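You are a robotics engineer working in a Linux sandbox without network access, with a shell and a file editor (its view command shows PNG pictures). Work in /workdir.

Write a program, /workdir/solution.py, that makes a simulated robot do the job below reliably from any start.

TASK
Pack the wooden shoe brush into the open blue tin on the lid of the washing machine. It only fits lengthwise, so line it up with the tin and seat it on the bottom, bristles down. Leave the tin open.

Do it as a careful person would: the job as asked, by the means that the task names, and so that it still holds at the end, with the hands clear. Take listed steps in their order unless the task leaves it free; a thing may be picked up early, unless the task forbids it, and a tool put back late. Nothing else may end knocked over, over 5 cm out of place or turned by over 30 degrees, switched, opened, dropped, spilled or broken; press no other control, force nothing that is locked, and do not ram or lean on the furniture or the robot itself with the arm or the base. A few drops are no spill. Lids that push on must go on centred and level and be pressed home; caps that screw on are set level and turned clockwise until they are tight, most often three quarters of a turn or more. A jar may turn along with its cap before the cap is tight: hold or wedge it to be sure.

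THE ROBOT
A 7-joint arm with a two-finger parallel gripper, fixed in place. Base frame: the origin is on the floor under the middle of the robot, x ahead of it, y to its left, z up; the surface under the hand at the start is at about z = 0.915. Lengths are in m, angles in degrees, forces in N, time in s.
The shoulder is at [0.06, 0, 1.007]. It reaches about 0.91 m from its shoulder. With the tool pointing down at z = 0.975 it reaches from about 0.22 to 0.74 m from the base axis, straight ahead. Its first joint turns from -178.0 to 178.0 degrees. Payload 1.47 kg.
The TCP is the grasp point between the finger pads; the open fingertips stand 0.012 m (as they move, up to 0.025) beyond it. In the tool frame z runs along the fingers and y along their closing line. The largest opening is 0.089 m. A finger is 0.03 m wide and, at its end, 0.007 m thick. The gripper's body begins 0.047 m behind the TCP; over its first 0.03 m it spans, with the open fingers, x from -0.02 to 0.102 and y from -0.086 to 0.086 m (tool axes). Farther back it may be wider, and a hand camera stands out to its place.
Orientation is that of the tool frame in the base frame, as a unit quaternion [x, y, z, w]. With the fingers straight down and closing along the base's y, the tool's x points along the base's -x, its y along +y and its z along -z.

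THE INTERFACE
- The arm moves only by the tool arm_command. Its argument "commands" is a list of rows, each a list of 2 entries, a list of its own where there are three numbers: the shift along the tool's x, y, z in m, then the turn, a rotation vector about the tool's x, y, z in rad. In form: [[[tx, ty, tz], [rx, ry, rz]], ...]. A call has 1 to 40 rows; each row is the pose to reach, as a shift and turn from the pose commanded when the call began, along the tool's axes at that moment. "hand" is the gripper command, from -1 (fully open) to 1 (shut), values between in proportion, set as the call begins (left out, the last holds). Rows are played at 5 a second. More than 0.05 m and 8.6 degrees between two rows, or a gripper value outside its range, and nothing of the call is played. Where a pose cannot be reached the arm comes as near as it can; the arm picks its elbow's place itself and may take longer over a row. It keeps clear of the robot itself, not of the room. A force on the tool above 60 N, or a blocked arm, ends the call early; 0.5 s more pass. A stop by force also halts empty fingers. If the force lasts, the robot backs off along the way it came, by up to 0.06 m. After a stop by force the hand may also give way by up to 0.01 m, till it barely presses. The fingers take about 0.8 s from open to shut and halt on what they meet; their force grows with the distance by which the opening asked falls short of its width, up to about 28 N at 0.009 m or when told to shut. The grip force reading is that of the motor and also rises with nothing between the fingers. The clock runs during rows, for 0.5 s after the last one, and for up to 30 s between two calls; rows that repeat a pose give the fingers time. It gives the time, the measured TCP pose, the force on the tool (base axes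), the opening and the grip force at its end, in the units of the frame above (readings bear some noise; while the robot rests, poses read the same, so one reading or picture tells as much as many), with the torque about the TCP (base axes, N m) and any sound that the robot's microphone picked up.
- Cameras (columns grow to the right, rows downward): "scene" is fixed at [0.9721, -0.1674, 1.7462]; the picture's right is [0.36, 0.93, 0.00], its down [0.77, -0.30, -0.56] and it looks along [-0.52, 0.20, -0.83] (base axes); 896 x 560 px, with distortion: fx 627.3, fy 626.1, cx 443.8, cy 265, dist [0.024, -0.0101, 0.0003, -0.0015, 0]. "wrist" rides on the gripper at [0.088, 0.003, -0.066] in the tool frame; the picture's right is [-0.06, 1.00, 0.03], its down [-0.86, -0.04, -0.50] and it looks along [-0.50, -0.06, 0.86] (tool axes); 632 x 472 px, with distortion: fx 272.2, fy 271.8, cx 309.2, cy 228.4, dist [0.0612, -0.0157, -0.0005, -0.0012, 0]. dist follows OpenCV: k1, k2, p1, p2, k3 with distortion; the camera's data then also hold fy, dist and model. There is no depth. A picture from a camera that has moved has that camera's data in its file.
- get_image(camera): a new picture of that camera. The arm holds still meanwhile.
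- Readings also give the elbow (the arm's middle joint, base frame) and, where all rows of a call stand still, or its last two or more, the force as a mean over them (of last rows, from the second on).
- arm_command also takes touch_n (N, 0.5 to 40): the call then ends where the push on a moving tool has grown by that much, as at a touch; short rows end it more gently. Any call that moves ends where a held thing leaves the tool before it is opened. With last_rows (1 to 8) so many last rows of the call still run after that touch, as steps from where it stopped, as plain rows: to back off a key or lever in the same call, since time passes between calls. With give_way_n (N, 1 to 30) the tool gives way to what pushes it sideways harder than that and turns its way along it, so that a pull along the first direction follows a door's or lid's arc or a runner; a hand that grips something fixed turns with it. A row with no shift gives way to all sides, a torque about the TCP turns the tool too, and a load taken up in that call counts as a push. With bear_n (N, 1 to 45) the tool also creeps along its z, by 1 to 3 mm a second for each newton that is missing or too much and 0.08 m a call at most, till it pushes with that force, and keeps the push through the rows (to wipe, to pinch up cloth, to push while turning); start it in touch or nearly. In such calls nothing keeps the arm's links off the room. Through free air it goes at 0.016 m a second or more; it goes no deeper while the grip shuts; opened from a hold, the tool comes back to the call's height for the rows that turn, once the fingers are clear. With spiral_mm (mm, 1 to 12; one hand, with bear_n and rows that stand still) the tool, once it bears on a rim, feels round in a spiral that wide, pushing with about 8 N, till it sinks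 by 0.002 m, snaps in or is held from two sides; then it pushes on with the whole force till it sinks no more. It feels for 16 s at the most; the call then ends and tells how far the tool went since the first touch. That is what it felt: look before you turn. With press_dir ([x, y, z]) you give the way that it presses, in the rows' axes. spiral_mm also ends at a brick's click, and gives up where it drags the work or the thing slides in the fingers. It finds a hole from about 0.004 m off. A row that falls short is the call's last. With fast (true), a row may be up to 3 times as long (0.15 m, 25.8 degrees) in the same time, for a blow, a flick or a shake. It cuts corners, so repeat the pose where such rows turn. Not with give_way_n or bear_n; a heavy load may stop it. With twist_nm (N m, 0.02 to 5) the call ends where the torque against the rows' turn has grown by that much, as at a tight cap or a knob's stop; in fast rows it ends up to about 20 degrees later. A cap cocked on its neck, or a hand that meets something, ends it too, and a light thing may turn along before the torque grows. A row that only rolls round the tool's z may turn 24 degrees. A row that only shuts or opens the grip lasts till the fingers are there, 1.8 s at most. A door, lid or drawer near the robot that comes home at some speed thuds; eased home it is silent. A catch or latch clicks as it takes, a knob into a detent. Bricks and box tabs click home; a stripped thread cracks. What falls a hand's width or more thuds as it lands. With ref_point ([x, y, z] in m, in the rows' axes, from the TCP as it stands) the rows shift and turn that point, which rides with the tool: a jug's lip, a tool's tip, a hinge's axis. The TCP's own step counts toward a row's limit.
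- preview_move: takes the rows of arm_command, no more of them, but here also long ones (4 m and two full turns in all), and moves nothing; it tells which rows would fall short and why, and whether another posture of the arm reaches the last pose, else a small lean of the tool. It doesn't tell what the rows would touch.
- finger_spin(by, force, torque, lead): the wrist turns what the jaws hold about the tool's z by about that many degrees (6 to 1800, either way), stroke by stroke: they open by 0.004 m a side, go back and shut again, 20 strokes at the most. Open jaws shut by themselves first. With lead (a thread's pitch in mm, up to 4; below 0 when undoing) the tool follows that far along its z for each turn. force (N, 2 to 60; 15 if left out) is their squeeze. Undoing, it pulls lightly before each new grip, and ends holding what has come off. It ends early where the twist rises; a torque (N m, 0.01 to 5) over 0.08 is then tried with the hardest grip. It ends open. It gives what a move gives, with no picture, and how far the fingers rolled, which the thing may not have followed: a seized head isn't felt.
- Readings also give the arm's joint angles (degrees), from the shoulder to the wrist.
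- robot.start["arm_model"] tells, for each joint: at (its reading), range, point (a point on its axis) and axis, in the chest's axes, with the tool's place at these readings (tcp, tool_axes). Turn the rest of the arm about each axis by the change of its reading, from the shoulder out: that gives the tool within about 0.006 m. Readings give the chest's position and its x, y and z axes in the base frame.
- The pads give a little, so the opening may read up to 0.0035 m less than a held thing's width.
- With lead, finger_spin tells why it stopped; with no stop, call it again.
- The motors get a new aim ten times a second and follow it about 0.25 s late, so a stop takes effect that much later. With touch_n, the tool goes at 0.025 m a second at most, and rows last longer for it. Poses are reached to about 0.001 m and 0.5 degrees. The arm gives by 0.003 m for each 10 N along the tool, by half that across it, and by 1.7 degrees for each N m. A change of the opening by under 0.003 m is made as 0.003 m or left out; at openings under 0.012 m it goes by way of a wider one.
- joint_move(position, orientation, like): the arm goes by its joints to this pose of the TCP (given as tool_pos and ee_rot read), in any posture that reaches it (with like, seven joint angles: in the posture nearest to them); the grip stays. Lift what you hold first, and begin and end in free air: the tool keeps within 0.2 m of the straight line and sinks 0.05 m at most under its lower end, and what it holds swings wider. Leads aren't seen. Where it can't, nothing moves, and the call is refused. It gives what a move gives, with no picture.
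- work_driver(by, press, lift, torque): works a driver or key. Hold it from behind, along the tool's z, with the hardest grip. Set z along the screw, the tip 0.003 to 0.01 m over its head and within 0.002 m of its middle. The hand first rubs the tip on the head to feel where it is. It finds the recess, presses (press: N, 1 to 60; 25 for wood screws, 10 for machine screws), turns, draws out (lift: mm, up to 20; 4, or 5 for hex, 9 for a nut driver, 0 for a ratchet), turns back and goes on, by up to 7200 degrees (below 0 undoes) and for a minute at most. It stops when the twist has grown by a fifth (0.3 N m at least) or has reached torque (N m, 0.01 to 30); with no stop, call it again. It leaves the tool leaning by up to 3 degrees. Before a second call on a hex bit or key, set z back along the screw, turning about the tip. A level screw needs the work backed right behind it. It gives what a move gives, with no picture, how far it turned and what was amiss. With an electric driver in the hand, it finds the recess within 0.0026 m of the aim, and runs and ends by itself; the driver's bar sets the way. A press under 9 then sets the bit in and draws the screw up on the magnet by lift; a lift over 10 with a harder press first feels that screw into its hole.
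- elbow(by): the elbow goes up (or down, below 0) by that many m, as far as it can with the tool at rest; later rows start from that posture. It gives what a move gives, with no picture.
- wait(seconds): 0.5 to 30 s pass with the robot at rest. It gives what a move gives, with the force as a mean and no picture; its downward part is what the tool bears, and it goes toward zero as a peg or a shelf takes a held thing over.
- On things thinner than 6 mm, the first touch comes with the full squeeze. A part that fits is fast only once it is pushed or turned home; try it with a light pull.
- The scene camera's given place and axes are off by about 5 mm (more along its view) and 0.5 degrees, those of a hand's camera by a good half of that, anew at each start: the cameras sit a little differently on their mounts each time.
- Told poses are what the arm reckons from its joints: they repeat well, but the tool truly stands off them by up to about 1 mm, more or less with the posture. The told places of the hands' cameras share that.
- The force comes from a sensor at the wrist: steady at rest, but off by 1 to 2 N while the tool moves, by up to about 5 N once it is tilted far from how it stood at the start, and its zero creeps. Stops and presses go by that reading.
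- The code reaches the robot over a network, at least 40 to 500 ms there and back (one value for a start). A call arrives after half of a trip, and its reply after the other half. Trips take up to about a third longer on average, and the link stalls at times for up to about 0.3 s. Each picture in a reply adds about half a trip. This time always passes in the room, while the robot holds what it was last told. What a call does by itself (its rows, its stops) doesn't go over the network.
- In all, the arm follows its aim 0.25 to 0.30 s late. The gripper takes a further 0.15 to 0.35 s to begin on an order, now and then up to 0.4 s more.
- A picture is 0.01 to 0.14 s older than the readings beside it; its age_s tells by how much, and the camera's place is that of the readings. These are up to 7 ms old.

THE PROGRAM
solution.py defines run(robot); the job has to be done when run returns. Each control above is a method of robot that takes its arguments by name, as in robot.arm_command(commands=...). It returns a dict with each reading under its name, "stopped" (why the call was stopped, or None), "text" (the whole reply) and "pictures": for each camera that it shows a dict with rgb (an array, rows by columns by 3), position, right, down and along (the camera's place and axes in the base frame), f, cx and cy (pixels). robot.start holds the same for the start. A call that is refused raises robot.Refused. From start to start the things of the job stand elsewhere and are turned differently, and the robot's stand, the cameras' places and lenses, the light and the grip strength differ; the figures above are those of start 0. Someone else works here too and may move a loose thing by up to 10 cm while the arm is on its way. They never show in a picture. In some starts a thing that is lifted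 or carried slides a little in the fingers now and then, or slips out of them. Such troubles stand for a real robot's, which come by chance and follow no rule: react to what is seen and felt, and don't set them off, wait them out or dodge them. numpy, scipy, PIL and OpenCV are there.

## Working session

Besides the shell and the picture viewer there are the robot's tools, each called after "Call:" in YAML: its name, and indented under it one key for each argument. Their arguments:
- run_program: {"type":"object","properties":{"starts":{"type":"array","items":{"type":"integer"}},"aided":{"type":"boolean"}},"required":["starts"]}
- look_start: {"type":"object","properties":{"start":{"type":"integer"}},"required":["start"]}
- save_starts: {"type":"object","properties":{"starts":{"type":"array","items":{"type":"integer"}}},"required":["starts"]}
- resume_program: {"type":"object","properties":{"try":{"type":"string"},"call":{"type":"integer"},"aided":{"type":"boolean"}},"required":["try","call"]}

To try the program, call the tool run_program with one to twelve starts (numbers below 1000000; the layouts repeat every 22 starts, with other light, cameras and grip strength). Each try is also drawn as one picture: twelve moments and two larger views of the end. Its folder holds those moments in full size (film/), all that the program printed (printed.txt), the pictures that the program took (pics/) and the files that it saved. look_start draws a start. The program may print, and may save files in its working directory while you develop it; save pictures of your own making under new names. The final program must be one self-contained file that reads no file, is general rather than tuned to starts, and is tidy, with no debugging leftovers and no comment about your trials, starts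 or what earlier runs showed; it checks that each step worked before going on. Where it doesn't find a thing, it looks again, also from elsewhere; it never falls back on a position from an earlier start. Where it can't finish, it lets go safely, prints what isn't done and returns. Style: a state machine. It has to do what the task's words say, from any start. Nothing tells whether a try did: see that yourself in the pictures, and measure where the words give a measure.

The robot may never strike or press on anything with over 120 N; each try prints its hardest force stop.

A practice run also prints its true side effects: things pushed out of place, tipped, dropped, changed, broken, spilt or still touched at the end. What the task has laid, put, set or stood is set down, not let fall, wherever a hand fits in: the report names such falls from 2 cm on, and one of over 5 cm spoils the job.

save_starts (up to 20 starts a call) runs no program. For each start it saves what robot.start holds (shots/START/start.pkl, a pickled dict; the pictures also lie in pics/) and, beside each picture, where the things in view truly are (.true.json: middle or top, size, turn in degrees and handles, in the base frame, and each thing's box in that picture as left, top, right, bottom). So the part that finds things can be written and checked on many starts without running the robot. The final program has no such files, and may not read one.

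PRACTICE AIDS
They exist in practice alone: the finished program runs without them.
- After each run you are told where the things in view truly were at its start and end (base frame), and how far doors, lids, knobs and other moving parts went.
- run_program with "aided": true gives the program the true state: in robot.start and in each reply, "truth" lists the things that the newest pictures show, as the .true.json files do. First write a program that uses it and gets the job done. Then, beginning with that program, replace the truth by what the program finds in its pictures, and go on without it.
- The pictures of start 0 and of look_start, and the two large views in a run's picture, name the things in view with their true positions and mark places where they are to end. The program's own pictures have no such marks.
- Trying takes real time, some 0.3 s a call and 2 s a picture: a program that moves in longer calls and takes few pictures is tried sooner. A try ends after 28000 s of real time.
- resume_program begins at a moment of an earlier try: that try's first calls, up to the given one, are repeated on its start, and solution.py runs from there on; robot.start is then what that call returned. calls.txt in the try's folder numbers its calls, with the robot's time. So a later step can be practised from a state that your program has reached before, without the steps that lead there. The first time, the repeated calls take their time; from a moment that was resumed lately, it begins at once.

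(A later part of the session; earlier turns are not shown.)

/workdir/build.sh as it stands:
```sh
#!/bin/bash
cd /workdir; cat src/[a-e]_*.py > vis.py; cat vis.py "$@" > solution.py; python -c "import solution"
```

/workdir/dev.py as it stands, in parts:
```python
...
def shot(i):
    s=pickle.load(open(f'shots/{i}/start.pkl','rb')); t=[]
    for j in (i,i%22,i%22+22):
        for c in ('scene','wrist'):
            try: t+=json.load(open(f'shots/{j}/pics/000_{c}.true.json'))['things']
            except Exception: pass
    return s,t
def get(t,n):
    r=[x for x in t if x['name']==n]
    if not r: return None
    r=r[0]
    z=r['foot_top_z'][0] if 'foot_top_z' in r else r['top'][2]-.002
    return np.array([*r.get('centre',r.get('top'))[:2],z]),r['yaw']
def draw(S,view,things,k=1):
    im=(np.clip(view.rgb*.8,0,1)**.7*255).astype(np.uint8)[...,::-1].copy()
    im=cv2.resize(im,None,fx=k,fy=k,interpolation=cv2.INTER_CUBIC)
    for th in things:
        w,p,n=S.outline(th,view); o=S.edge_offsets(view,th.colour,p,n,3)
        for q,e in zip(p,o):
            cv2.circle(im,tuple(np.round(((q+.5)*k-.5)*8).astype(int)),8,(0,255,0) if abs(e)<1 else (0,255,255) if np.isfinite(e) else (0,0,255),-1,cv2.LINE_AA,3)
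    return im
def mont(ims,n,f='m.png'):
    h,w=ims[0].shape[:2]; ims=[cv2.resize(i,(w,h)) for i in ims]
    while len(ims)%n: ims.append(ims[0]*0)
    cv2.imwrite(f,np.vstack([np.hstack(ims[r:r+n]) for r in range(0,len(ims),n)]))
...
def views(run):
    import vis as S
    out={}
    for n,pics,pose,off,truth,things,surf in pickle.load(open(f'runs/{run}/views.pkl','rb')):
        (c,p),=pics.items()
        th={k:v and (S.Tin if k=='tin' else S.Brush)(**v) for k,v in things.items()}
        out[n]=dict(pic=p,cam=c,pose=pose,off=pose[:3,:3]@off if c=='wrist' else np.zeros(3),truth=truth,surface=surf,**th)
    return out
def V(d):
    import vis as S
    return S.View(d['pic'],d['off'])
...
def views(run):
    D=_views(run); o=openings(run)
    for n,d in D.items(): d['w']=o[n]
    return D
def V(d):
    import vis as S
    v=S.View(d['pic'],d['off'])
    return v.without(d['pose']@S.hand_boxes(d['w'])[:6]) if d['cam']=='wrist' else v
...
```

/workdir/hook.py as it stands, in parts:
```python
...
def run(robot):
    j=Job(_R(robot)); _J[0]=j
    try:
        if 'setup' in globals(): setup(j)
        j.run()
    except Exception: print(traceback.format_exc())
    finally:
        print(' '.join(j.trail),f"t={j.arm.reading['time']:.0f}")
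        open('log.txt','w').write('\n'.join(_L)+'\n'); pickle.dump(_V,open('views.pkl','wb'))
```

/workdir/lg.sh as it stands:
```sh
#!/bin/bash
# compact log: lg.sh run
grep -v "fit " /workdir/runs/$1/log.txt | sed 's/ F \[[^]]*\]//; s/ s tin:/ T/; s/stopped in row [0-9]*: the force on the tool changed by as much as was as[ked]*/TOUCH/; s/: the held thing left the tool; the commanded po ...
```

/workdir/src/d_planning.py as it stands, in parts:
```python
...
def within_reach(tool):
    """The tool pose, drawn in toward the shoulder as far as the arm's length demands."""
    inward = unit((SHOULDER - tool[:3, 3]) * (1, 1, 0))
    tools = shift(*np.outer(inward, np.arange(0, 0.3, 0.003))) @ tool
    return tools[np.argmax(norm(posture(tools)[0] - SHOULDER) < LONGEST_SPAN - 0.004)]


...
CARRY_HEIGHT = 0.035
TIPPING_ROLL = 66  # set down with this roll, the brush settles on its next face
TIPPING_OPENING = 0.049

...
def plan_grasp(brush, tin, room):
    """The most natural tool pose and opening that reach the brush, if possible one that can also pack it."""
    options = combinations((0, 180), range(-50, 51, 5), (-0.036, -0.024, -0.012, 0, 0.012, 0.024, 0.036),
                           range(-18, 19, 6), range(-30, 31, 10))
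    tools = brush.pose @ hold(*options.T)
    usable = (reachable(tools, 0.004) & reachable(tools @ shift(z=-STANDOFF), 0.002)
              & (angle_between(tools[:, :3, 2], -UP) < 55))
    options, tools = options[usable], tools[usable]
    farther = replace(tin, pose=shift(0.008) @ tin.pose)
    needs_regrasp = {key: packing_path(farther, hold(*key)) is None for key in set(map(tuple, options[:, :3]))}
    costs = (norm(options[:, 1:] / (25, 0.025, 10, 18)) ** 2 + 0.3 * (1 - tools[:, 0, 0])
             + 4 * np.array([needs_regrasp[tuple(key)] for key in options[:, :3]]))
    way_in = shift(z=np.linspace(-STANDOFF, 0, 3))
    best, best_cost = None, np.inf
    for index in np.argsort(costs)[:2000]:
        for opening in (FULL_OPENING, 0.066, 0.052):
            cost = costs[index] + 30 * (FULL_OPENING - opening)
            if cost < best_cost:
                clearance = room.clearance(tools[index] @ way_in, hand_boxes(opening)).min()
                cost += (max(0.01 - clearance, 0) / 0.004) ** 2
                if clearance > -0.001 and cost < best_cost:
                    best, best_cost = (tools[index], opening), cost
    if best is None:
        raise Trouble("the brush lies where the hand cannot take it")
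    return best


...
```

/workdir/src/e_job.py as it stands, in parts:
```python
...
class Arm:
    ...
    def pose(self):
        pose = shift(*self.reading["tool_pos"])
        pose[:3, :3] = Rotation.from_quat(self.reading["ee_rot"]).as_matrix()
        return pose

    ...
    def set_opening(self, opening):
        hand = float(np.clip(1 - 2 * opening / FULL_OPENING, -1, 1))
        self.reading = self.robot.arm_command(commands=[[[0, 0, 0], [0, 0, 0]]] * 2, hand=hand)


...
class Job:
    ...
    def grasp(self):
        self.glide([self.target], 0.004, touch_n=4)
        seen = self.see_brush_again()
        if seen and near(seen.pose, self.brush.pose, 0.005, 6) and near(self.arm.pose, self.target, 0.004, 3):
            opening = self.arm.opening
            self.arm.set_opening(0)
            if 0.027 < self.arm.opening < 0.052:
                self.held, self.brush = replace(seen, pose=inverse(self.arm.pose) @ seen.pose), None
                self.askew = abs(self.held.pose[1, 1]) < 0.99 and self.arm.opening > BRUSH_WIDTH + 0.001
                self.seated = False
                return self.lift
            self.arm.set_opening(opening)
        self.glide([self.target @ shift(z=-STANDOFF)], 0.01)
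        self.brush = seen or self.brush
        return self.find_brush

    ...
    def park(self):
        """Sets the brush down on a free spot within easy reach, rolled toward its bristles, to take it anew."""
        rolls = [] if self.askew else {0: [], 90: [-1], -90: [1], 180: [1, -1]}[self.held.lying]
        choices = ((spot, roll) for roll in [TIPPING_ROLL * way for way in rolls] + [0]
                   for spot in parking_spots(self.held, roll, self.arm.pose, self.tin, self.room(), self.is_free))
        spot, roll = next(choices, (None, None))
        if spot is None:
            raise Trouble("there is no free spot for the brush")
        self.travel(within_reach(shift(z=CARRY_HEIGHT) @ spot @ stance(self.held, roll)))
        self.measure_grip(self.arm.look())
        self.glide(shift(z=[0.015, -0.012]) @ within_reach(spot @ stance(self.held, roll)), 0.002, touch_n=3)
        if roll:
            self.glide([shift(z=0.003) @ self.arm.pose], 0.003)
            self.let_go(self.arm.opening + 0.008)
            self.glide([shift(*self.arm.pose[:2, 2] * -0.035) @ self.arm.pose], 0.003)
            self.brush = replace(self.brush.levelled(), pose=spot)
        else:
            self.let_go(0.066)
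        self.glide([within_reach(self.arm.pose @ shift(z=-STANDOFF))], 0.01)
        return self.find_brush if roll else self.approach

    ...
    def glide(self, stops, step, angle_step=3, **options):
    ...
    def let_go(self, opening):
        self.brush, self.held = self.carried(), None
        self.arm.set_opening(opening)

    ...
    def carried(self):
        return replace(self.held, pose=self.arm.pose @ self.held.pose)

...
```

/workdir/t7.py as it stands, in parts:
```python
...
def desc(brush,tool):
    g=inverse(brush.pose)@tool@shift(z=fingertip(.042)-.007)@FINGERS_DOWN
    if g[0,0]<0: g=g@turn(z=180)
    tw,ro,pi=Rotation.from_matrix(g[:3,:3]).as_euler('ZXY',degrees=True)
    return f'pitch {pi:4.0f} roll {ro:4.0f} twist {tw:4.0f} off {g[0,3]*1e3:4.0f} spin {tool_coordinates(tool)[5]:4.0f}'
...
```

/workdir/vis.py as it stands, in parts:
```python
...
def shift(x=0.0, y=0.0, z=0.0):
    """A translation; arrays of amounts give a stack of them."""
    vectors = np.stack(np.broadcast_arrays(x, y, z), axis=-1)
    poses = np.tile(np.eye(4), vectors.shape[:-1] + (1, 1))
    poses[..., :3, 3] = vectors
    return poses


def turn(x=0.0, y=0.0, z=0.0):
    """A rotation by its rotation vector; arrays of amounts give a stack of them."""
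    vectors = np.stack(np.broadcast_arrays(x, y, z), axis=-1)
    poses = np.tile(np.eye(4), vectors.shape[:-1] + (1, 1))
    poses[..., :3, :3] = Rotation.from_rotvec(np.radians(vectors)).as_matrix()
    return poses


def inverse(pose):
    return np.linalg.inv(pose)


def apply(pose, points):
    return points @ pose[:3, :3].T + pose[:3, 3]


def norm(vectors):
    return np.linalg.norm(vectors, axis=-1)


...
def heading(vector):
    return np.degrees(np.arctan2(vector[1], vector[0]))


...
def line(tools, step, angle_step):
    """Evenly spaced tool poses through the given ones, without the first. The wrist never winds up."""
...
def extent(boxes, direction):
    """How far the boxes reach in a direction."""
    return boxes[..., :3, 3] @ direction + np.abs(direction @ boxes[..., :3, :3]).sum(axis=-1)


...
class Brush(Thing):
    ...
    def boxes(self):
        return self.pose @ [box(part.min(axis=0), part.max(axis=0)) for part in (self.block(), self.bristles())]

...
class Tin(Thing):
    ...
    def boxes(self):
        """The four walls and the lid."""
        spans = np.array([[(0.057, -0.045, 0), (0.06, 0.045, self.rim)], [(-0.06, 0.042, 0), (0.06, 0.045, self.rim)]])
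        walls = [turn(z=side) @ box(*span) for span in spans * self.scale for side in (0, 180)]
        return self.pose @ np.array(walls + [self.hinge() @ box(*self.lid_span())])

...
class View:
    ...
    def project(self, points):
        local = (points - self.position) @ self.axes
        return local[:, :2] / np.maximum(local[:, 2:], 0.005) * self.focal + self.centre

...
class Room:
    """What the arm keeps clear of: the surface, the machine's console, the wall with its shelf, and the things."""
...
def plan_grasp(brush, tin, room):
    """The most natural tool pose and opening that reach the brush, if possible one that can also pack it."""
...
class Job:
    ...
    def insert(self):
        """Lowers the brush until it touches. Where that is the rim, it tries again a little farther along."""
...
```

View /workdir/m.png

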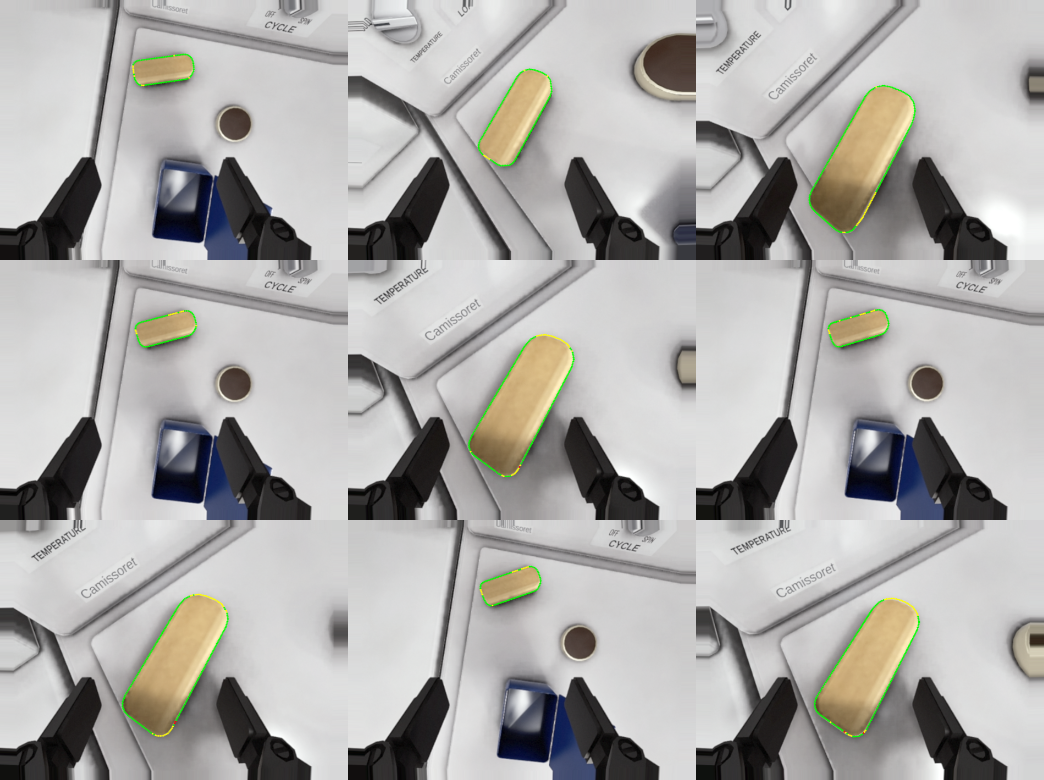

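```bash
cd /workdir && cat > t8.py <<'E'
from vis import *
from t7 import desc
import time
tin=Tin(shift(.5,-.3,.924)@turn(z=175))
for r in (.78,.81,.84,.86,.88,.90):
    o=f'r {r}: '
    for yaw in (0,30,45,60,75,90):
        b=Brush(shift(.06+r,0,.924)@turn(z=yaw))
        try:
            t,op=plan_grasp(b,tin,Room(.924,max(.9,extent(b.boxes(),np.array([1.,0,0])).max()+.02),[tin,b])); w=desc(b,t).split(); o+=f'{yaw}:p{w[1]} r{w[3]} t{w[5]} o{w[7]} | '
        except Trouble: o+=f'{yaw}: -- | '
    print(o)
E
python t8.py; python - <<'E'
import sys; sys.path.insert(0,'/workdir')
from dev import *
for i in range(22):
    s,t=shot(i); p,y=get(t,'shoe brush'); q,ty=get(t,'laces tin'); w=[x for x in t if x['name']=='washer lid']
    r=np.hypot(p[0]-.06,p[1]); rel=(y-np.degrees(np.arctan2(p[1],p[0]-.06))+90)%180-90
    print(i,p[:2],f'r {r:.2f} rel {rel:.0f} | tin',q[:2],ty,f'd {np.linalg.norm(p-q):.2f}', w and (w[0]['centre'][:2],w[0]['size'][:2],w[0].get('yaw')))
E
```

```text
r 0.78: 0:p-20 r0 t-0 o-12 | 30:p-20 r0 t-10 o-12 | 45:p-20 r-6 t-10 o-12 | 60:p-20 r-12 t-0 o-12 | 75:p-20 r-12 t-20 o-0 | 90:p-15 r-18 t-20 o0 | 
r 0.81: 0:p-25 r0 t-0 o-12 | 30:p-20 r-18 t0 o-12 | 45:p-20 r-18 t0 o-12 | 60:p-20 r-18 t-10 o-12 | 75:p-20 r-18 t-30 o-12 | 90:p-40 r-18 t-30 o-36 | 
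r 0.84: 0:p-35 r0 t-0 o0 | 30:p-35 r0 t-10 o-12 | 45:p-40 r-6 t-10 o-12 | 60:p-45 r-6 t-20 o-0 | 75:p-40 r-12 t-30 o-24 | 90: -- | 
r 0.86: 0:p-40 r0 t-0 o-12 | 30:p-40 r-6 t-10 o-12 | 45:p-45 r0 t-20 o-12 | 60:p-50 r-6 t-20 o-24 | 75:p-45 r-18 t-30 o-12 | 90: -- | 
r 0.88: 0:p-40 r0 t-0 o-24 | 30:p-45 r0 t-10 o-24 | 45:p-45 r-6 t-20 o-24 | 60:p-50 r-6 t-30 o-36 | 75: -- | 90: -- | 
r 0.9: 0:p-50 r0 t10 o-24 | 30:p-50 r-6 t-10 o-24 | 45:p-50 r-6 t-30 o-24 | 60:p-50 r-18 t-30 o-36 | 75: -- | 90: -- | Traceback (most recent call last):
  File "<stdin>", line 6, in <module>
KeyError: 'size'
```

```bash
cd /workdir && python - <<'E'
import sys; sys.path.insert(0,'/workdir')
from dev import *
for i in range(22):
    s,t=shot(i); p,y=get(t,'shoe brush'); q,ty=get(t,'laces tin'); w=[x for x in t if x['name']=='washer lid']
    r=np.hypot(p[0]-.06,p[1]); rel=(y-np.degrees(np.arctan2(p[1],p[0]-.06))+90)%180-90
    print(i,p[:2],f'r {r:.2f} rel {rel:.0f} | tin',q[:2],ty,f'd {np.linalg.norm(p-q):.2f}', w and [v for k,v in w[0].items() if k in('centre','middle')], (get(t,'open polish tin') or [''])[0][:2])
E
```

```text
0 [ 0.786 -0.002] r 0.73 rel -27 | tin [ 0.466 -0.113] 138.0 d 0.34 [[0.669, -0.061, 0.924]] 
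1 [0.856 0.119] r 0.80 rel 27 | tin [0.547 0.142] 137.0 d 0.31 [] 
2 [0.791 0.026] r 0.73 rel -10 | tin [ 0.63  -0.105] 176.0 d 0.21 [] 
3 [0.789 0.117] r 0.74 rel 37 | tin [ 0.542 -0.025] -41.0 d 0.28 [] 
4 [0.686 0.12 ] r 0.64 rel 42 | tin [0.532 0.029] 138.0 d 0.18 [[0.665, -0.003, 0.913]] 
5 [0.786 0.175] r 0.75 rel 14 | tin [ 0.582 -0.086] 77.0 d 0.33 [] 
6 [0.723 0.155] r 0.68 rel 15 | tin [0.528 0.054] 92.0 d 0.22 [[0.65, -0.043, 0.929]] 
7 [0.681 0.145] r 0.64 rel 36 | tin [ 0.506 -0.144] 124.0 d 0.34 [] 
8 [ 0.804 -0.022] r 0.74 rel 2 | tin [0.516 0.036] -38.0 d 0.29 [[0.703, -0.093, 0.931]] 
9 [ 0.515 -0.053] r 0.46 rel -56 | tin [ 0.572 -0.228] -44.0 d 0.18 [] 
10 [ 0.619 -0.037] r 0.56 rel -43 | tin [ 0.617 -0.235] 106.0 d 0.20 [] 
11 [0.741 0.078] r 0.69 rel 32 | tin [ 0.485 -0.21 ] -2.0 d 0.39 [] [ 0.62  -0.218]
12 [0.698 0.164] r 0.66 rel 15 | tin [ 0.579 -0.084] -45.0 d 0.28 [] 
13 [ 0.896 -0.113] r 0.84 rel -4 | tin [ 0.523 -0.284] -57.0 d 0.41 [] 
14 [0.822 0.012] r 0.76 rel -75 | tin [ 0.672 -0.008] 175.0 d 0.15 [] 
15 [ 0.87  -0.123] r 0.82 rel 50 | tin [0.515 0.113] 118.0 d 0.43 [[0.701, -0.086, 0.925]] [ 0.787 -0.239]
16 [0.732 0.06 ] r 0.67 rel 71 | tin [ 0.589 -0.194] 174.0 d 0.29 [] 
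17 [0.837 0.054] r 0.78 rel -56 | tin [0.517 0.075] 179.0 d 0.32 [] 
18 [0.899 0.036] r 0.84 rel -49 | tin [ 0.603 -0.145] 165.0 d 0.35 [] 
19 [0.698 0.003] r 0.64 rel -88 | tin [ 0.438 -0.029] 173.0 d 0.26 [[0.641, -0.04, 0.931]] 
20 [0.733 0.005] r 0.67 rel -49 | tin [ 0.53  -0.078] 59.0 d 0.22 [] 
21 [0.77  0.112] r 0.72 rel -54 | tin [0.517 0.112] 64.0 d 0.25 [[0.704, -0.081, 0.923]] 
```

```bash
cd /workdir && sed -i 's/range(-18, 19, 6), range(-30, 31, 10))/range(-18, 19, 6), range(-40, 41, 10))/' src/d_planning.py && sed -i 's/if 0.027 < self.arm.opening < 0.052:/if 0.027 < self.arm.opening < opening - 0.005:/' src/e_job.py && cat > exp2.py <<'E'

def _tb(j,name='shoe brush'):
    for cam in (None,'scene'):
        r=j.arm.reading if cam is None else j.robot.get_image(camera=cam)
        t=[t for t in r['truth'] if t['name']==name and 'centre' in t]
        if t: return t[0]
def _rel(j,p,yaw):
    q=apply(inverse(j.tin.pose),np.array(p))*1e3
    return f"({q[0]:.0f},{q[1]:.0f},{q[2]:.0f}) y{(yaw-heading(j.tin.pose[:3,0])+90)%180-90:.0f}"
def setup(j):
    rng=np.random.default_rng(int(abs(j.robot.start['tool_pos'][0])*1e5)+SEED)
    left=[DROPS]; insert=j.insert
    def drop():
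        if not left[0]: return insert()
        left[0]-=1
        d=offset(rng)
        j.glide([within_reach(j.tin.pose@d@inverse(j.tin.pose)@j.arm.pose)],.018,7)
        j.brush,j.held=j.carried(),None
        j.arm.set_opening(.052); j.arm.set_opening(0)
        j.glide([within_reach(shift(z=.03)@j.arm.pose)],.02); j.robot.get_image(camera='wrist'); j.arm.set_opening(0)
        t=_tb(j); j.trail.append(f"\nDROP#{j.robot.n} {np.round(d[:2,3]*1e3)} -> "+(f"{_rel(j,t['centre'],t['yaw'])} t{t['tilt']}" if t else '?'))
        return j.recover
    drop.__name__='insert'; j.insert=drop
    j.MOST_VISITS=VISITS
E
cat > e2a.py <<'E'
SEED=0; DROPS=3; VISITS=8
def offset(rng): return shift(rng.choice([-1,1])*rng.uniform(0,.1))
E
python - <<'E'
s=open('/workdir/hook.py').read()
s=s.replace("print(' '.join(j.trail),","print(' '.join(j.trail).replace('prepare ','').replace('find_tin','T').replace('find_brush','B').replace('approach','A').replace('grasp','G').replace('lift','L').replace('carry','C').replace('recover','R'),")
open('/workdir/hook.py','w').write(s)
E
./build.sh hook.py exp2.py e2a.py; python t8.py | cut -c1-200
```

```text
r 0.78: 0:p-20 r0 t-0 o-12 | 30:p-20 r0 t-10 o-12 | 45:p-20 r-6 t-10 o-12 | 60:p-20 r-12 t-0 o-12 | 75:p-20 r-12 t-20 o-0 | 90:p-15 r-18 t-20 o0 | 
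r 0.81: 0:p-25 r0 t-0 o-12 | 30:p-20 r-18 t0 o-12 | 45:p-20 r-18 t0 o-12 | 60:p-20 r-18 t-10 o-12 | 75:p-20 r-18 t-30 o-12 | 90:p-45 r-18 t-40 o0 | 
r 0.84: 0:p-35 r0 t-0 o0 | 30:p-35 r0 t-10 o-12 | 45:p-40 r-6 t-10 o-12 | 60:p-45 r-6 t-20 o-0 | 75:p-40 r-12 t-30 o-24 | 90:p-45 r-18 t-40 o0 | 
r 0.86: 0:p-40 r0 t-0 o-12 | 30:p-40 r-6 t-10 o-12 | 45:p-45 r0 t-20 o-12 | 60:p-50 r-6 t-20 o-24 | 75:p-50 r-6 t-40 o-24 | 90: -- | 
r 0.88: 0:p-40 r0 t-0 o-24 | 30:p-45 r0 t-10 o-24 | 45:p-45 r-6 t-20 o-24 | 60:p-50 r-6 t-30 o-36 | 75:p-50 r-18 t-40 o-24 | 90: -- | 
r 0.9: 0:p-50 r-0 t-10 o-24 | 30:p-50 r-6 t-10 o-24 | 45:p-50 r-6 t-30 o-24 | 60:p-50 r-12 t-40 o-36 | 75: -- | 90: -- | 
```

Call:
run_program:
  starts: [10,12,16,20]
  aided: true

```text
start 10: the program ran to its end; ended at 242 s after 118 calls; force stops 0; side effects: none; picture: runs/010_start10/film.png
truly, at the start (base frame, m): shoe brush middle [0.619, -0.037, 0.946], turned 133.0 degrees; laces tin top [0.617, -0.235, 0.928], turned 106.0 degrees
truly, at the end (base frame, m): shoe brush middle [0.601, -0.213, 0.981], turned -43.0 degrees; laces tin lid middle [0.556, -0.252, 1.033], turned to 109.9 degrees (shut 0.0, open 110.0); laces tin middle [0.616, -0.233, 0.956], turned 107.0 degrees; open polish tin middle [0.825, -0.148, 0.933], turned 3.0 degrees; washer lid middle [0.694, -0.055, 0.92], turned to -0.0 degrees (shut 0.0, open 100.0); washer start button middle [1.02, -0.171, 1.016], slid to -0.0 (shut 0.0, open 0.004); washer cycle dial middle [1.0, -0.057, 1.005], turned to 0.0 degrees (shut 0.0, open 275.0)
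truly, parts that move: laces tin lid turns from 0 (shut) to 110 (open) degrees: 110 at the start, 109.9 to 110 on the way, 109.9 at the end; washer lid turns from 0 (shut) to 100 (open) degrees: -0 at the start, -0 to -0 on the way, -0 at the end; lint bin lid turns from 0 (shut) to 88 (open) degrees: -0 at the start, -0 to -0 on the way, -0 at the end; washer cycle dial turns from 0 (shut) to 275 (open) degrees: 0 at the start, 0 to 0 on the way, 0 at the end; washer load size knob turns from 0 (shut) to 120 (open) degrees: 60 at the start, 60 to 60 on the way, 60 at the end; washer start button slides from 0 (shut) to 4 (open) mm: -0 at the start, -0 to -0 on the way, -0 at the end
Not done: the brush is not known to be seated in the tin, because the brush is nowhere to be seen.
T B A G L C align 
DROP#28 [-28.   0.] -> (25,9,56) y30 t136 R T B B !Trouble R T B !Trouble R T B !Trouble t=242

start 12: the program ran to its end; ended at 245 s after 152 calls; force stops 0; side effects: none; picture: runs/010_start12/film.png
truly, at the start (base frame, m): shoe brush middle [0.698, 0.164, 0.945], turned -151.0 degrees; laces tin top [0.579, -0.084, 0.927], turned -45.0 degrees
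truly, at the end (base frame, m): shoe brush middle [0.582, 0.143, 0.946], turned 92.0 degrees; laces tin top [0.579, -0.083, 0.927], turned -45.0 degrees; laces tin lid middle [0.622, -0.039, 1.032], turned to 110.0 degrees (shut 0.0, open 110.0); laces tin middle [0.579, -0.083, 0.955], turned -45.0 degrees; washer lid middle [0.702, 0.003, 0.92], turned to -0.0 degrees (shut 0.0, open 100.0); open polish tin middle [0.816, -0.161, 0.933], turned 7.0 degrees
truly, parts that move: laces tin lid turns from 0 (shut) to 110 (open) degrees: 110 at the start, 110 to 110 on the way, 110 at the end; washer lid turns from 0 (shut) to 100 (open) degrees: -0 at the start, -0 to -0 on the way, -0 at the end; dryer timer dial turns from 0 (shut) to 280 (open) degrees: -0 at the start, -0 to -0 on the way, -0 at the end
Not done: the brush is not known to be seated in the tin, because the step 'find_brush' keeps failing.
T B A G L C align 
DROP#28 [81.  0.] -> (165,-25,20) y-10 t0 R T B B A G L C !Slipped R T B B A G L C park B A G L C park !Slipped R T B B A G L C park A A G L !Slipped R T t=244

start 16: the program ran to its end; ended at 167 s after 92 calls; force stops 0; side effects: none; picture: runs/010_start16/film.png
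truly, at the start (base frame, m): shoe brush middle [0.732, 0.06, 0.951], turned 76.0 degrees; laces tin top [0.589, -0.194, 0.933], turned 174.0 degrees
truly, at the end (base frame, m): shoe brush middle [0.571, -0.182, 0.988], turned -5.0 degrees; laces tin top [0.587, -0.193, 0.933], turned 175.0 degrees
truly, parts that move: laces tin lid turns from 0 (shut) to 110 (open) degrees: 110 at the start, 110 to 110 on the way, 110 at the end; washer lid turns from 0 (shut) to 100 (open) degrees: -0 at the start, -0 to -0 on the way, -0 at the end; washer cycle dial turns from 0 (shut) to 275 (open) degrees: 0 at the start, 0 to 0 on the way, 0 at the end; washer start button slides from 0 (shut) to 4 (open) mm: -0 at the start, -0 to -0 on the way, -0 at the end; washer temperature knob turns from 0 (shut) to 120 (open) degrees: 0 at the start, 0 to 0 on the way, 0 at the end; washer load size knob turns from 0 (shut) to 120 (open) degrees: 60 at the start, 60 to 60 on the way, 60 at the end; dryer timer dial turns from 0 (shut) to 280 (open) degrees: -0 at the start, -0 to -0 on the way, -0 at the end
Not done: the brush is not known to be seated in the tin, because the step 'find_brush' keeps failing.
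T B A G L C align 
DROP#28 [13.  0.] -> (19,-9,58) y2 t55 R T B B B B B B B t=167

start 20: the program ran to its end; ended at 232 s after 120 calls; force stops 0; side effects: none; picture: runs/010_start20/film.png
truly, at the start (base frame, m): shoe brush middle [0.733, 0.005, 0.945], turned 131.0 degrees; laces tin top [0.53, -0.078, 0.927], turned 59.0 degrees; lint bin lid middle [0.218, -0.495, 1.192], turned to -0.0 degrees (shut 0.0, open 88.0); laces tin lid middle [0.477, -0.046, 1.032], turned to 110.0 degrees (shut 0.0, open 110.0); laces tin middle [0.53, -0.078, 0.955], turned 59.0 degrees
truly, at the end (base frame, m): shoe brush middle [0.534, -0.072, 0.984], turned 33.0 degrees; laces tin lid middle [0.477, -0.047, 1.032], turned to 110.0 degrees (shut 0.0, open 110.0); laces tin middle [0.53, -0.079, 0.955], turned 59.0 degrees; washer lid middle [0.722, -0.12, 0.92], turned to -0.0 degrees (shut 0.0, open 100.0)
truly, parts that move: lint bin lid turns from 0 (shut) to 88 (open) degrees: -0 at the start, -0 to -0 on the way, -0 at the end; laces tin lid turns from 0 (shut) to 110 (open) degrees: 110 at the start, 110 to 110 on the way, 110 at the end; washer lid turns from 0 (shut) to 100 (open) degrees: -0 at the start, -0 to -0 on the way, -0 at the end; washer cycle dial turns from 0 (shut) to 275 (open) degrees: 0 at the start, 0 to 0 on the way, 0 at the end
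Not done: the brush is not known to be seated in the tin, because the step 'approach' keeps failing.
T B A G L C align 
DROP#27 [-45.   0.] -> (8,0,59) y-26 t90 R T B A B A B A B A G B A B A A G B t=231
```

```bash
cd /workdir && python - <<'E'
from dev import *
import vis as S
from vis import *
ims=[]
for r,n0 in (('010_start10',28),('010_start16',28),('010_start20',27)):
    D=views(r); ns=[n for n in D if n>n0 and D[n]['cam']=='wrist'][2:5]; print(ns)
    for n in ns:
        v=V(D[n]); c=v.project(D[n]['tin'].pose[None,:3,3]+[0,0,.05])[0].astype(int); im=draw(S,v,[],2)
        ims.append(cv2.getRectSubPix(im,(400,400),(2.*c[0],2.*c[1])))
mont(ims,3)
E
grep -A200 "STATE recover" runs/010_start16/log.txt | grep "fit\|STATE" | head -30 | cut -c1-150; ./lg.sh 010_start12 | grep -B1 -A7 "STATE park" | cut -c1-160 | head -40
```

```text
[36, 38, 40]
[36, 38, 40]
[36, 38, 40]
STATE recover
STATE find_tin
     fit Tin [0.5868 -0.1926 0.9305 yaw 174.4 tilt 0.0] sup 0.66 cov 0.53 {'scale': 1.0, 'lid_angle': 110.1714}
     fit Tin [0.6056 -0.2761 0.9299 yaw 104.6 tilt 0.0] sup 0.23 cov 0.82 {'scale': 1.0, 'lid_angle': 108.9693}
     fit Tin [0.5866 -0.1927 0.9307 yaw 174.2 tilt 0.0] sup 0.78 cov 0.53 {'scale': 1.0021, 'lid_angle': 109.9433}
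STATE find_brush
     fit Brush [0.3393 -0.2039 0.9308 yaw 40.2 tilt 0.0] sup 0.14 cov 0.72 {'lying': 0.0, 'scale': 1.0002, 'taper': -0.0014}
     fit Brush [0.5753 -0.1733 0.9308 yaw 166.2 tilt 0.0] sup 0.34 cov 0.84 {'lying': 0.0, 'scale': 1.0004, 'taper': 0.0015}
     fit Brush [0.3393 -0.2039 0.9308 yaw 40.2 tilt 0.0] sup 0.14 cov 0.72 {'lying': 0.0, 'scale': 1.0002, 'taper': -0.0014}
     fit Brush [0.5753 -0.1733 0.9308 yaw 166.2 tilt 0.0] sup 0.34 cov 0.84 {'lying': 0.0, 'scale': 1.0004, 'taper': 0.0015}
     fit Brush [0.3200 -0.1886 0.9307 yaw 53.6 tilt 0.0] sup 0.04 cov 0.76 {'lying': 90.0, 'scale': 1.0, 'taper': 0.0001}
     fit Brush [0.5680 -0.1856 0.9307 yaw 163.0 tilt 0.0] sup 0.16 cov 0.64 {'lying': 90.0, 'scale': 0.9996, 'taper': -0.0}
     fit Brush [0.6042 -0.1970 0.9307 yaw 50.9 tilt 0.0] sup 0.04 cov 0.49 {'lying': 180.0, 'scale': 1.0, 'taper': 0.0002}
     fit Tin [0.5868 -0.1926 0.9306 yaw 174.2 tilt 0.0] sup 0.79 cov 0.50 {'scale': 1.0021, 'lid_angle': 109.9433}
     fit Brush [0.5812 -0.2124 1.0007 yaw 172.0 tilt 78.7] sup 0.36 cov 0.66 {'lying': 0.0, 'scale': 1.0, 'taper': 0.0006}
     fit Brush [0.5849 -0.1775 0.9649 yaw 161.6 tilt 39.2] sup 0.19 cov 0.72 {'lying': 0.0, 'scale': 1.0, 'taper': 0.0014}
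     fit Brush [0.5717 -0.1981 0.9783 yaw 162.2 tilt 45.1] sup 0.21 cov 0.75 {'lying': 0.0, 'scale': 1.0, 'taper': 0.0035}
     fit Brush [0.5653 -0.1593 0.9713 yaw 172.5 tilt 47.6] sup 0.30 cov 0.82 {'lying': 0.0, 'scale': 1.0, 'taper': 0.0005}
STATE find_brush
     fit Brush [0.5751 -0.1894 0.9307 yaw -165.2 tilt 0.0] sup 0.44 cov 0.81 {'lying': 0.0, 'scale': 1.0, 'taper': -0.0004}
     fit Brush [0.3661 -0.1543 0.9307 yaw -90.7 tilt 0.0] sup 0.39 cov 0.67 {'lying': 0.0, 'scale': 1.0, 'taper': 0.0002}
     fit Brush [0.3140 -0.0566 0.9307 yaw -114.0 tilt 0.0] sup 0.00 cov 0.82 {'lying': 0.0, 'scale': 1.0, 'taper': 0.0}
     fit Brush [0.5751 -0.1894 0.9307 yaw -165.2 tilt 0.0] sup 0.44 cov 0.81 {'lying': 0.0, 'scale': 1.0, 'taper': -0.0004}
     fit Brush [0.3661 -0.1543 0.9307 yaw -90.7 tilt 0.0] sup 0.39 cov 0.67 {'lying': 0.0, 'scale': 1.0, 'taper': 0.0002}
     fit Brush [0.3140 -0.0566 0.9307 yaw -114.0 tilt 0.0] sup 0.00 cov 0.82 {'lying': 0.0, 'scale': 1.0, 'taper': 0.0}
     fit Brush [0.5720 -0.2083 0.9307 yaw -165.1 tilt 0.0] sup 0.38 cov 0.69 {'lying': 90.0, 'scale': 0.9998, 'taper': -0.0007}
     fit Brush [0.3570 -0.1537 0.9307 yaw 88.8 tilt 0.0] sup 0.42 cov 0.63 {'lying': 90.0, 'scale': 1.0001, 'taper': 0.0001}
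     fit Brush [0.3331 -0.0432 0.9307 yaw -164.0 tilt 0.0] sup 0.07 cov 0.75 {'lying': 90.0, 'scale': 1.0, 'taper': 0.0}
     fit Brush [0.5943 -0.1935 0.9307 yaw -135.5 tilt 0.0] sup 0.08 cov 0.29 {'lying': 180.0, 'scale': 1.0001, 'taper': 0.0001}
     fit Brush [0.5194 0.1717 0.9307 yaw 0.1 tilt 0.0] sup 0.02 cov 0.13 {'lying': 180.0, 'scale': 1.0, 'taper': 0.0}
STATE carry
STATE park
   75 t112 7r  [0.4647 -0.2263 1.0313 yaw -63.5 tilt 2.7] w 0.0403 j [-14, -3, -14, 110, -4, 73, 37]   brush:[0.466, -0.23] z0.985 y-64.0 t90 T[0.579, -0.083] z
   76 t118 24r  [0.3987 0.1376 1.0331 yaw 89.7 tilt 65.9] w 0.04 j [-1, -63, 29, 177, -36, 1, -25]   brush:[0.426, 0.14] z0.993 y87.0 t24 T[0.579, -0.083] z0.92
   77 t121 7r  [0.5172 0.1369 1.0070 yaw 90.2 tilt 66.1] w 0.04 j [12, -21, 5, 147, -127, 18, 48]   brush:[0.545, 0.14] z0.968 y88.0 t24 T[0.579, -0.083] z0.925
   79 t126 24r {'touch_n': 3} [0.5135 0.1359 0.9692 yaw 91.8 tilt 66.0] w 0.04 j [16, -17, 3, 149, -139, 23, 60] TOUCH  brush:[0.541, 0.14] z0.93 y89.0 t24 T[0.
   80 t127 2r {'hand': 1.0} [0.5136 0.1359 0.9692 yaw 91.8 tilt 66.0] w 0.04 j [16, -17, 3, 149, -139, 23, 60]   brush:[0.541, 0.14] z0.93 y89.0 t24 T[0.579, -0
   81 t128 2r  [0.5134 0.1358 0.9721 yaw 91.6 tilt 66.2] w 0.04 j [16, -17, 3, 149, -138, 22, 59]   brush:[0.541, 0.14] z0.933 y89.0 t24 T[0.579, -0.083] z0.925
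   82 t129 2r {'hand': -0.08} [0.5132 0.1360 0.9720 yaw 92.0 tilt 66.0] w 0.0479 j [16, -17, 3, 149, -139, 22, 59]   brush:[0.569, 0.139] z0.925 y86.0 t90 T[0.5
--
STATE carry
STATE park
   97 t158 10r  [0.6001 0.2253 1.0067 yaw 90.0 tilt 65.8] w 0.04 j [34, 0, -8, 128, -114, 26, 38]   brush:[0.626, 0.226] z0.969 y90.0 t24 T[0.579, -0.083] z0.92
   98 t159 7r  [0.5404 0.1661 1.0069 yaw 89.7 tilt 66.0] w 0.0144 j [36, -15, -13, 143, -120, 26, 40] stopped in row 5 SLIP   brush:[0.659, 0.19] z0.921 y90.0 t
   99 t160 2r {'hand': 1.0} [0.5406 0.1660 1.0071 yaw 89.7 tilt 66.0] w 0.0 j [36, -15, -13, 143, -120, 26, 40]   brush:[0.659, 0.19] z0.921 y90.0 t77 T[0.579, 
  EXC Slipped()
STATE recover
   100 t163 10r {'touch_n': 8} [0.5403 0.1659 1.0539 yaw 90.0 tilt 66.0] w 0.0 j [34, -20, -12, 141, -108, 23, 26]   brush:[0.659, 0.19] z0.921 y90.0 t77 T[0.57
STATE find_tin
--
STATE carry
STATE park
   127 t208 5r  [0.5826 0.1416 1.0045 yaw -90.2 tilt 1.1] w 0.0425 j [22, 13, -8, 94, 3, 73, 103]   brush:[0.584, 0.142] z0.953 y90.0 t78 T[0.579, -0.083] z0.92
   129 t213 25r {'touch_n': 3} [0.5815 0.1409 0.9730 yaw -90.2 tilt 1.0] w 0.0425 j [22, 14, -8, 98, 3, 69, 103] TOUCH  brush:[0.583, 0.141] z0.922 y90.0 t79 T[
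   130 t214 2r {'hand': 1.0} [0.5815 0.1409 0.9730 yaw -90.2 tilt 1.0] w 0.0425 j [22, 14, -8, 98, 3, 69, 103]   brush:[0.583, 0.141] z0.922 y90.0 t79 T[0.579, 
   131 t215 2r {'hand': -0.48} [0.5815 0.1409 0.9730 yaw -90.2 tilt 1.0] w 0.0662 j [22, 14, -8, 98, 3, 69, 103]   brush:[0.587, 0.141] z0.925 y90.0 t90 T[0.579
   132 t217 6r  [0.5814 0.1408 1.0328 yaw -90.2 tilt 1.0] w 0.0662 j [22, 13, -8, 90, 2, 78, 104]   brush:[0.587, 0.141] z0.925 y90.0 t90 T[0.579, -0.083] z0.92
STATE approach
   133 t218 1r  [0.5807 0.1402 1.0373 yaw -90.3 tilt 0.2] w 0.0662 j [22, 12, -8, 91, 2, 77, 104]   brush:[0.587, 0.141] z0.925 y90.0 t90 T[0.579, -0.083] z0.92
```

View /workdir/m.png

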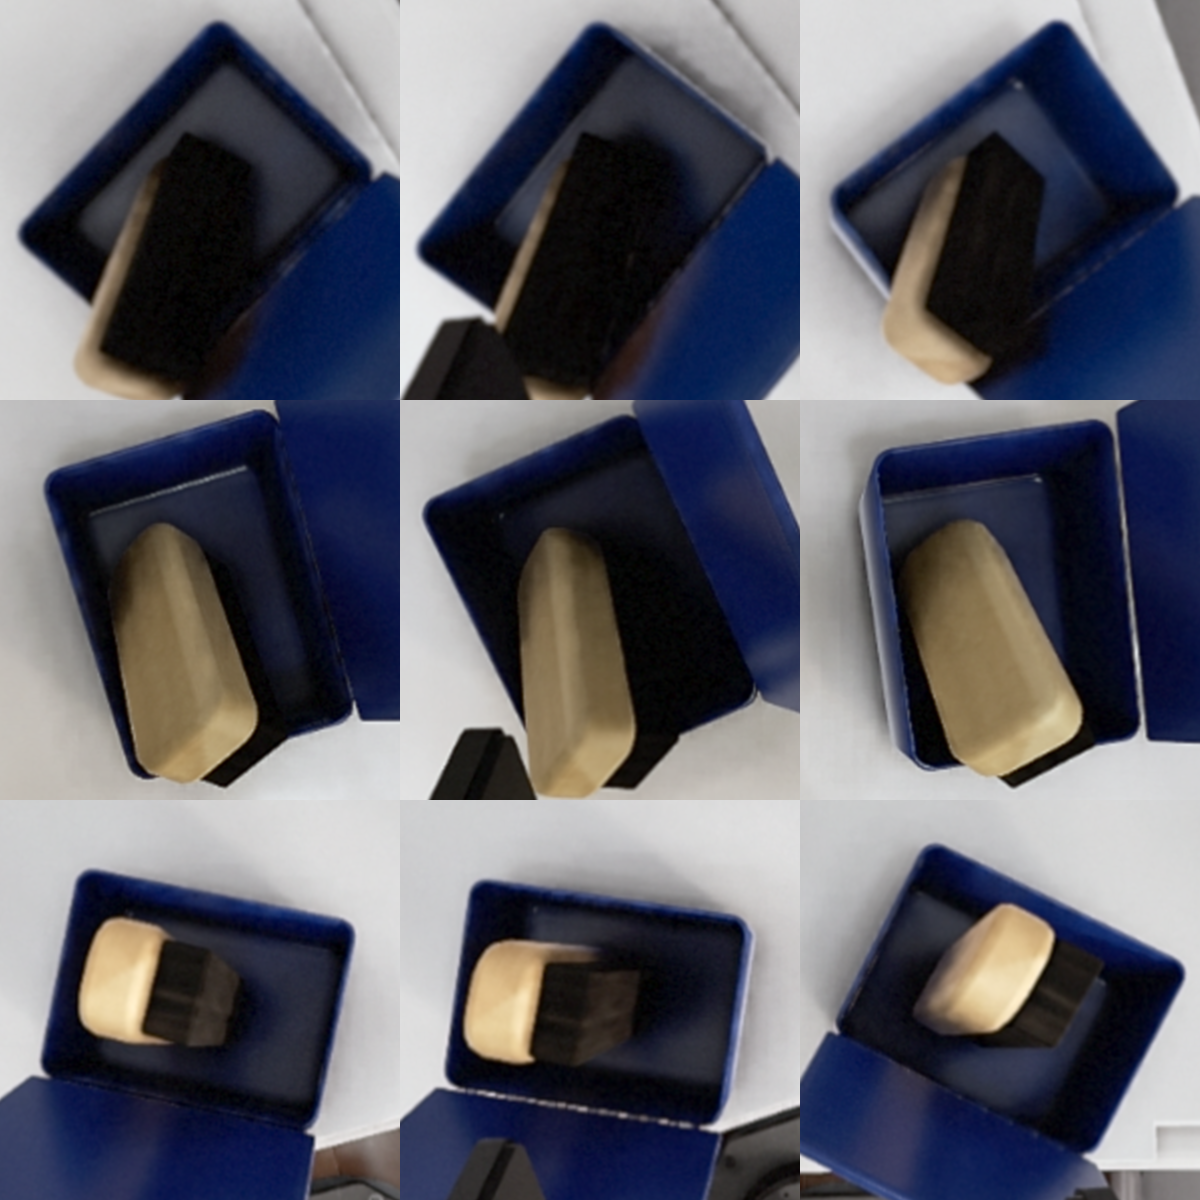

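```bash
cd /workdir && python - <<'E'
s=open('src/d_planning.py').read()
s=s.replace('TIPPING_ROLL = 66','TIPPING_ROLL = 58').replace('TIPPING_OPENING = 0.049','TIPPING_OPENING = 0.045')
open('src/d_planning.py','w').write(s)
s=open('src/e_job.py').read()
s=s.replace('''            self.glide([shift(z=0.003) @ self.arm.pose], 0.003)
            self.let_go(self.arm.opening + 0.008)
''','''            self.let_go(self.arm.opening + 0.003)
''')
open('src/e_job.py','w').write(s)
s=open('exp2.py').read()
s=s.replace('''        j.glide([within_reach(j.tin.pose@d@inverse(j.tin.pose)@j.arm.pose)],.018,7)
''','''        if d[2,3]<0:
            P=line(j.path,.004,3); j.glide([j.path[0]],.003); j.glide([p for p in P if p[2,3]>j.path[0][2,3]+d[2,3]] or [j.path[0]],.008)
        else: j.glide([within_reach(j.tin.pose@d@inverse(j.tin.pose)@j.arm.pose)],.018,7)
''').replace('np.round(d[:2,3]*1e3)','np.round(d[:3,3]*1e3)')
open('exp2.py','w').write(s)
E
cat > e2a.py <<'E'
SEED=0; DROPS=4; VISITS=8
def offset(rng): return shift(z=-rng.uniform(0,.05))
E
./build.sh hook.py exp2.py e2a.py
```

```text
(no output)
```

Call:
run_program:
  starts: [4,6,9,11]
  aided: true

```text
start 4: the program ran to its end; ended at 198 s after 110 calls; force stops 0; side effects: none; picture: runs/011_start4/film.png
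truly, at the start (base frame, m): shoe brush middle [0.686, 0.12, 0.939], turned -127.0 degrees; laces tin top [0.532, 0.029, 0.921], turned 138.0 degrees; laces tin lid middle [0.491, -0.017, 1.026], turned to 110.0 degrees (shut 0.0, open 110.0)
truly, at the end (base frame, m): shoe brush middle [0.533, 0.026, 0.943], turned 137.0 degrees; laces tin top [0.533, 0.028, 0.921], turned 137.0 degrees; laces tin lid middle [0.491, -0.018, 1.026], turned to 110.0 degrees (shut 0.0, open 110.0); laces tin middle [0.533, 0.028, 0.949], turned 137.0 degrees; washer lid middle [0.665, -0.003, 0.913], turned to -0.0 degrees (shut 0.0, open 100.0); open polish tin middle [0.762, -0.048, 0.926], turned 5.0 degrees
truly, parts that move: laces tin lid turns from 0 (shut) to 110 (open) degrees: 110 at the start, 110 to 110 on the way, 110 at the end; washer lid turns from 0 (shut) to 100 (open) degrees: -0 at the start, -0 to -0 on the way, -0 at the end
Not done: the brush is not known to be seated in the tin, because the step 'find_brush' keeps failing.
T B A G L C align 
DROP#28 [  0.   0. -33.] -> (-4,0,24) y-2 t0 R T B A B A B A B A B A !Trouble R T B A B A t=198

start 6: the program ran to its end; ended at 135 s after 73 calls; force stops 0; side effects: none; picture: runs/011_start6/film.png
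truly, at the start (base frame, m): shoe brush middle [0.723, 0.155, 0.954], turned -152.0 degrees; laces tin top [0.528, 0.054, 0.936], turned 92.0 degrees; laces tin lid middle [0.466, 0.052, 1.041], turned to 110.0 degrees (shut 0.0, open 110.0); laces tin middle [0.528, 0.054, 0.964], turned 92.0 degrees; washer lid middle [0.65, -0.043, 0.929], turned to -0.0 degrees (shut 0.0, open 100.0)
truly, at the end (base frame, m): shoe brush middle [0.531, 0.053, 0.958], turned -84.0 degrees; laces tin top [0.527, 0.054, 0.936], turned 93.0 degrees; laces tin lid middle [0.465, 0.051, 1.041], turned to 109.6 degrees (shut 0.0, open 110.0); laces tin middle [0.527, 0.054, 0.964], turned 93.0 degrees; washer lid middle [0.65, -0.043, 0.929], turned to -0.0 degrees (shut 0.0, open 100.0); open polish tin middle [0.742, -0.017, 0.941], turned 1.0 degrees
truly, parts that move: laces tin lid turns from 0 (shut) to 110 (open) degrees: 110 at the start, 109.6 to 110 on the way, 109.6 at the end; washer lid turns from 0 (shut) to 100 (open) degrees: -0 at the start, -0 to -0 on the way, -0 at the end; washer temperature knob turns from 0 (shut) to 120 (open) degrees: 0 at the start, 0 to 0 on the way, 0 at the end; washer load size knob turns from 0 (shut) to 120 (open) degrees: 60 at the start, 60 to 60 on the way, 60 at the end; washer cycle dial turns from 0 (shut) to 275 (open) degrees: 0 at the start, 0 to 0 on the way, 0 at the end; washer start button slides from 0 (shut) to 4 (open) mm: -0 at the start, -0 to -0 on the way, -0 at the end
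Not done: the brush is not known to be seated in the tin, because the brush lies where the hand cannot take it.
T B A B A G L C align 
DROP#33 [  0.   0. -11.] -> (1,-3,26) y4 t0 R T B A !Trouble R T B A !Trouble R T B A A !Trouble t=135

start 9: the program ran to its end; ended at 110 s after 64 calls; force stops 0; side effects: none; picture: runs/011_start9/film.png
truly, at the start (base frame, m): shoe brush middle [0.515, -0.053, 0.951], turned 117.0 degrees; laces tin top [0.572, -0.228, 0.933], turned -44.0 degrees; lint bin lid middle [0.212, -0.521, 1.197], turned to -0.0 degrees (shut 0.0, open 88.0)
truly, at the end (base frame, m): shoe brush middle [0.587, -0.215, 0.956], turned 133.0 degrees; laces tin top [0.572, -0.228, 0.933], turned -44.0 degrees; laces tin lid middle [0.616, -0.183, 1.038], turned to 110.0 degrees (shut 0.0, open 110.0); laces tin middle [0.572, -0.228, 0.961], turned -44.0 degrees; washer lid middle [0.708, -0.136, 0.925], turned to -0.0 degrees (shut 0.0, open 100.0); open polish tin middle [0.703, -0.235, 0.938], turned -2.0 degrees
truly, parts that move: lint bin lid turns from 0 (shut) to 88 (open) degrees: -0 at the start, -0 to -0 on the way, -0 at the end; laces tin lid turns from 0 (shut) to 110 (open) degrees: 110 at the start, 110 to 110 on the way, 110 at the end; washer lid turns from 0 (shut) to 100 (open) degrees: -0 at the start, -0 to -0 on the way, -0 at the end
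Not done: the brush is not known to be seated in the tin, because the brush lies where the hand cannot take it.
T B A G L C align 
DROP#29 [ 0.  0. -3.] -> (2,20,26) y-3 t90 R T B A !Trouble R T B A !Trouble R T B A !Trouble t=110

start 11: the program ran to its end; ended at 145 s after 71 calls; force stops 0; side effects: none; picture: runs/011_start11/film.png
truly, at the start (base frame, m): shoe brush middle [0.741, 0.078, 0.944], turned -141.0 degrees; laces tin lid middle [0.487, -0.148, 1.031], turned to 110.0 degrees (shut 0.0, open 110.0); lint bin lid middle [0.163, -0.522, 1.19], turned to -0.0 degrees (shut 0.0, open 88.0); laces tin middle [0.485, -0.21, 0.954], turned -2.0 degrees; open polish tin middle [0.62, -0.218, 0.931], turned 0.0 degrees
truly, at the end (base frame, m): shoe brush middle [0.484, -0.207, 0.948], turned -180.0 degrees; laces tin top [0.486, -0.21, 0.926], turned -1.0 degrees; laces tin lid middle [0.487, -0.148, 1.031], turned to 110.0 degrees (shut 0.0, open 110.0); laces tin middle [0.486, -0.21, 0.954], turned -1.0 degrees; open polish tin middle [0.62, -0.218, 0.931], turned 0.0 degrees; washer lid middle [0.644, -0.118, 0.919], turned to -0.0 degrees (shut 0.0, open 100.0)
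truly, parts that move: laces tin lid turns from 0 (shut) to 110 (open) degrees: 110 at the start, 110 to 110 on the way, 110 at the end; lint bin lid turns from 0 (shut) to 88 (open) degrees: -0 at the start, -0 to -0 on the way, -0 at the end; washer lid turns from 0 (shut) to 100 (open) degrees: -0 at the start, -0 to -0 on the way, -0 at the end; washer load size knob turns from 0 (shut) to 120 (open) degrees: 60 at the start, 60 to 60 on the way, 60 at the end; washer cycle dial turns from 0 (shut) to 275 (open) degrees: 0 at the start, 0 to 0 on the way, 0 at the end; washer start button slides from 0 (shut) to 4 (open) mm: -0 at the start, -0 to -0 on the way, -0 at the end
Not done: the brush is not known to be seated in the tin, because the brush lies where the hand cannot take it.
T B A B A G L C align C align 
DROP#36 [  0.   0. -45.] -> (-1,4,24) y2 t0 R T B A !Trouble R T B A !Trouble R T B A !Trouble t=145
```

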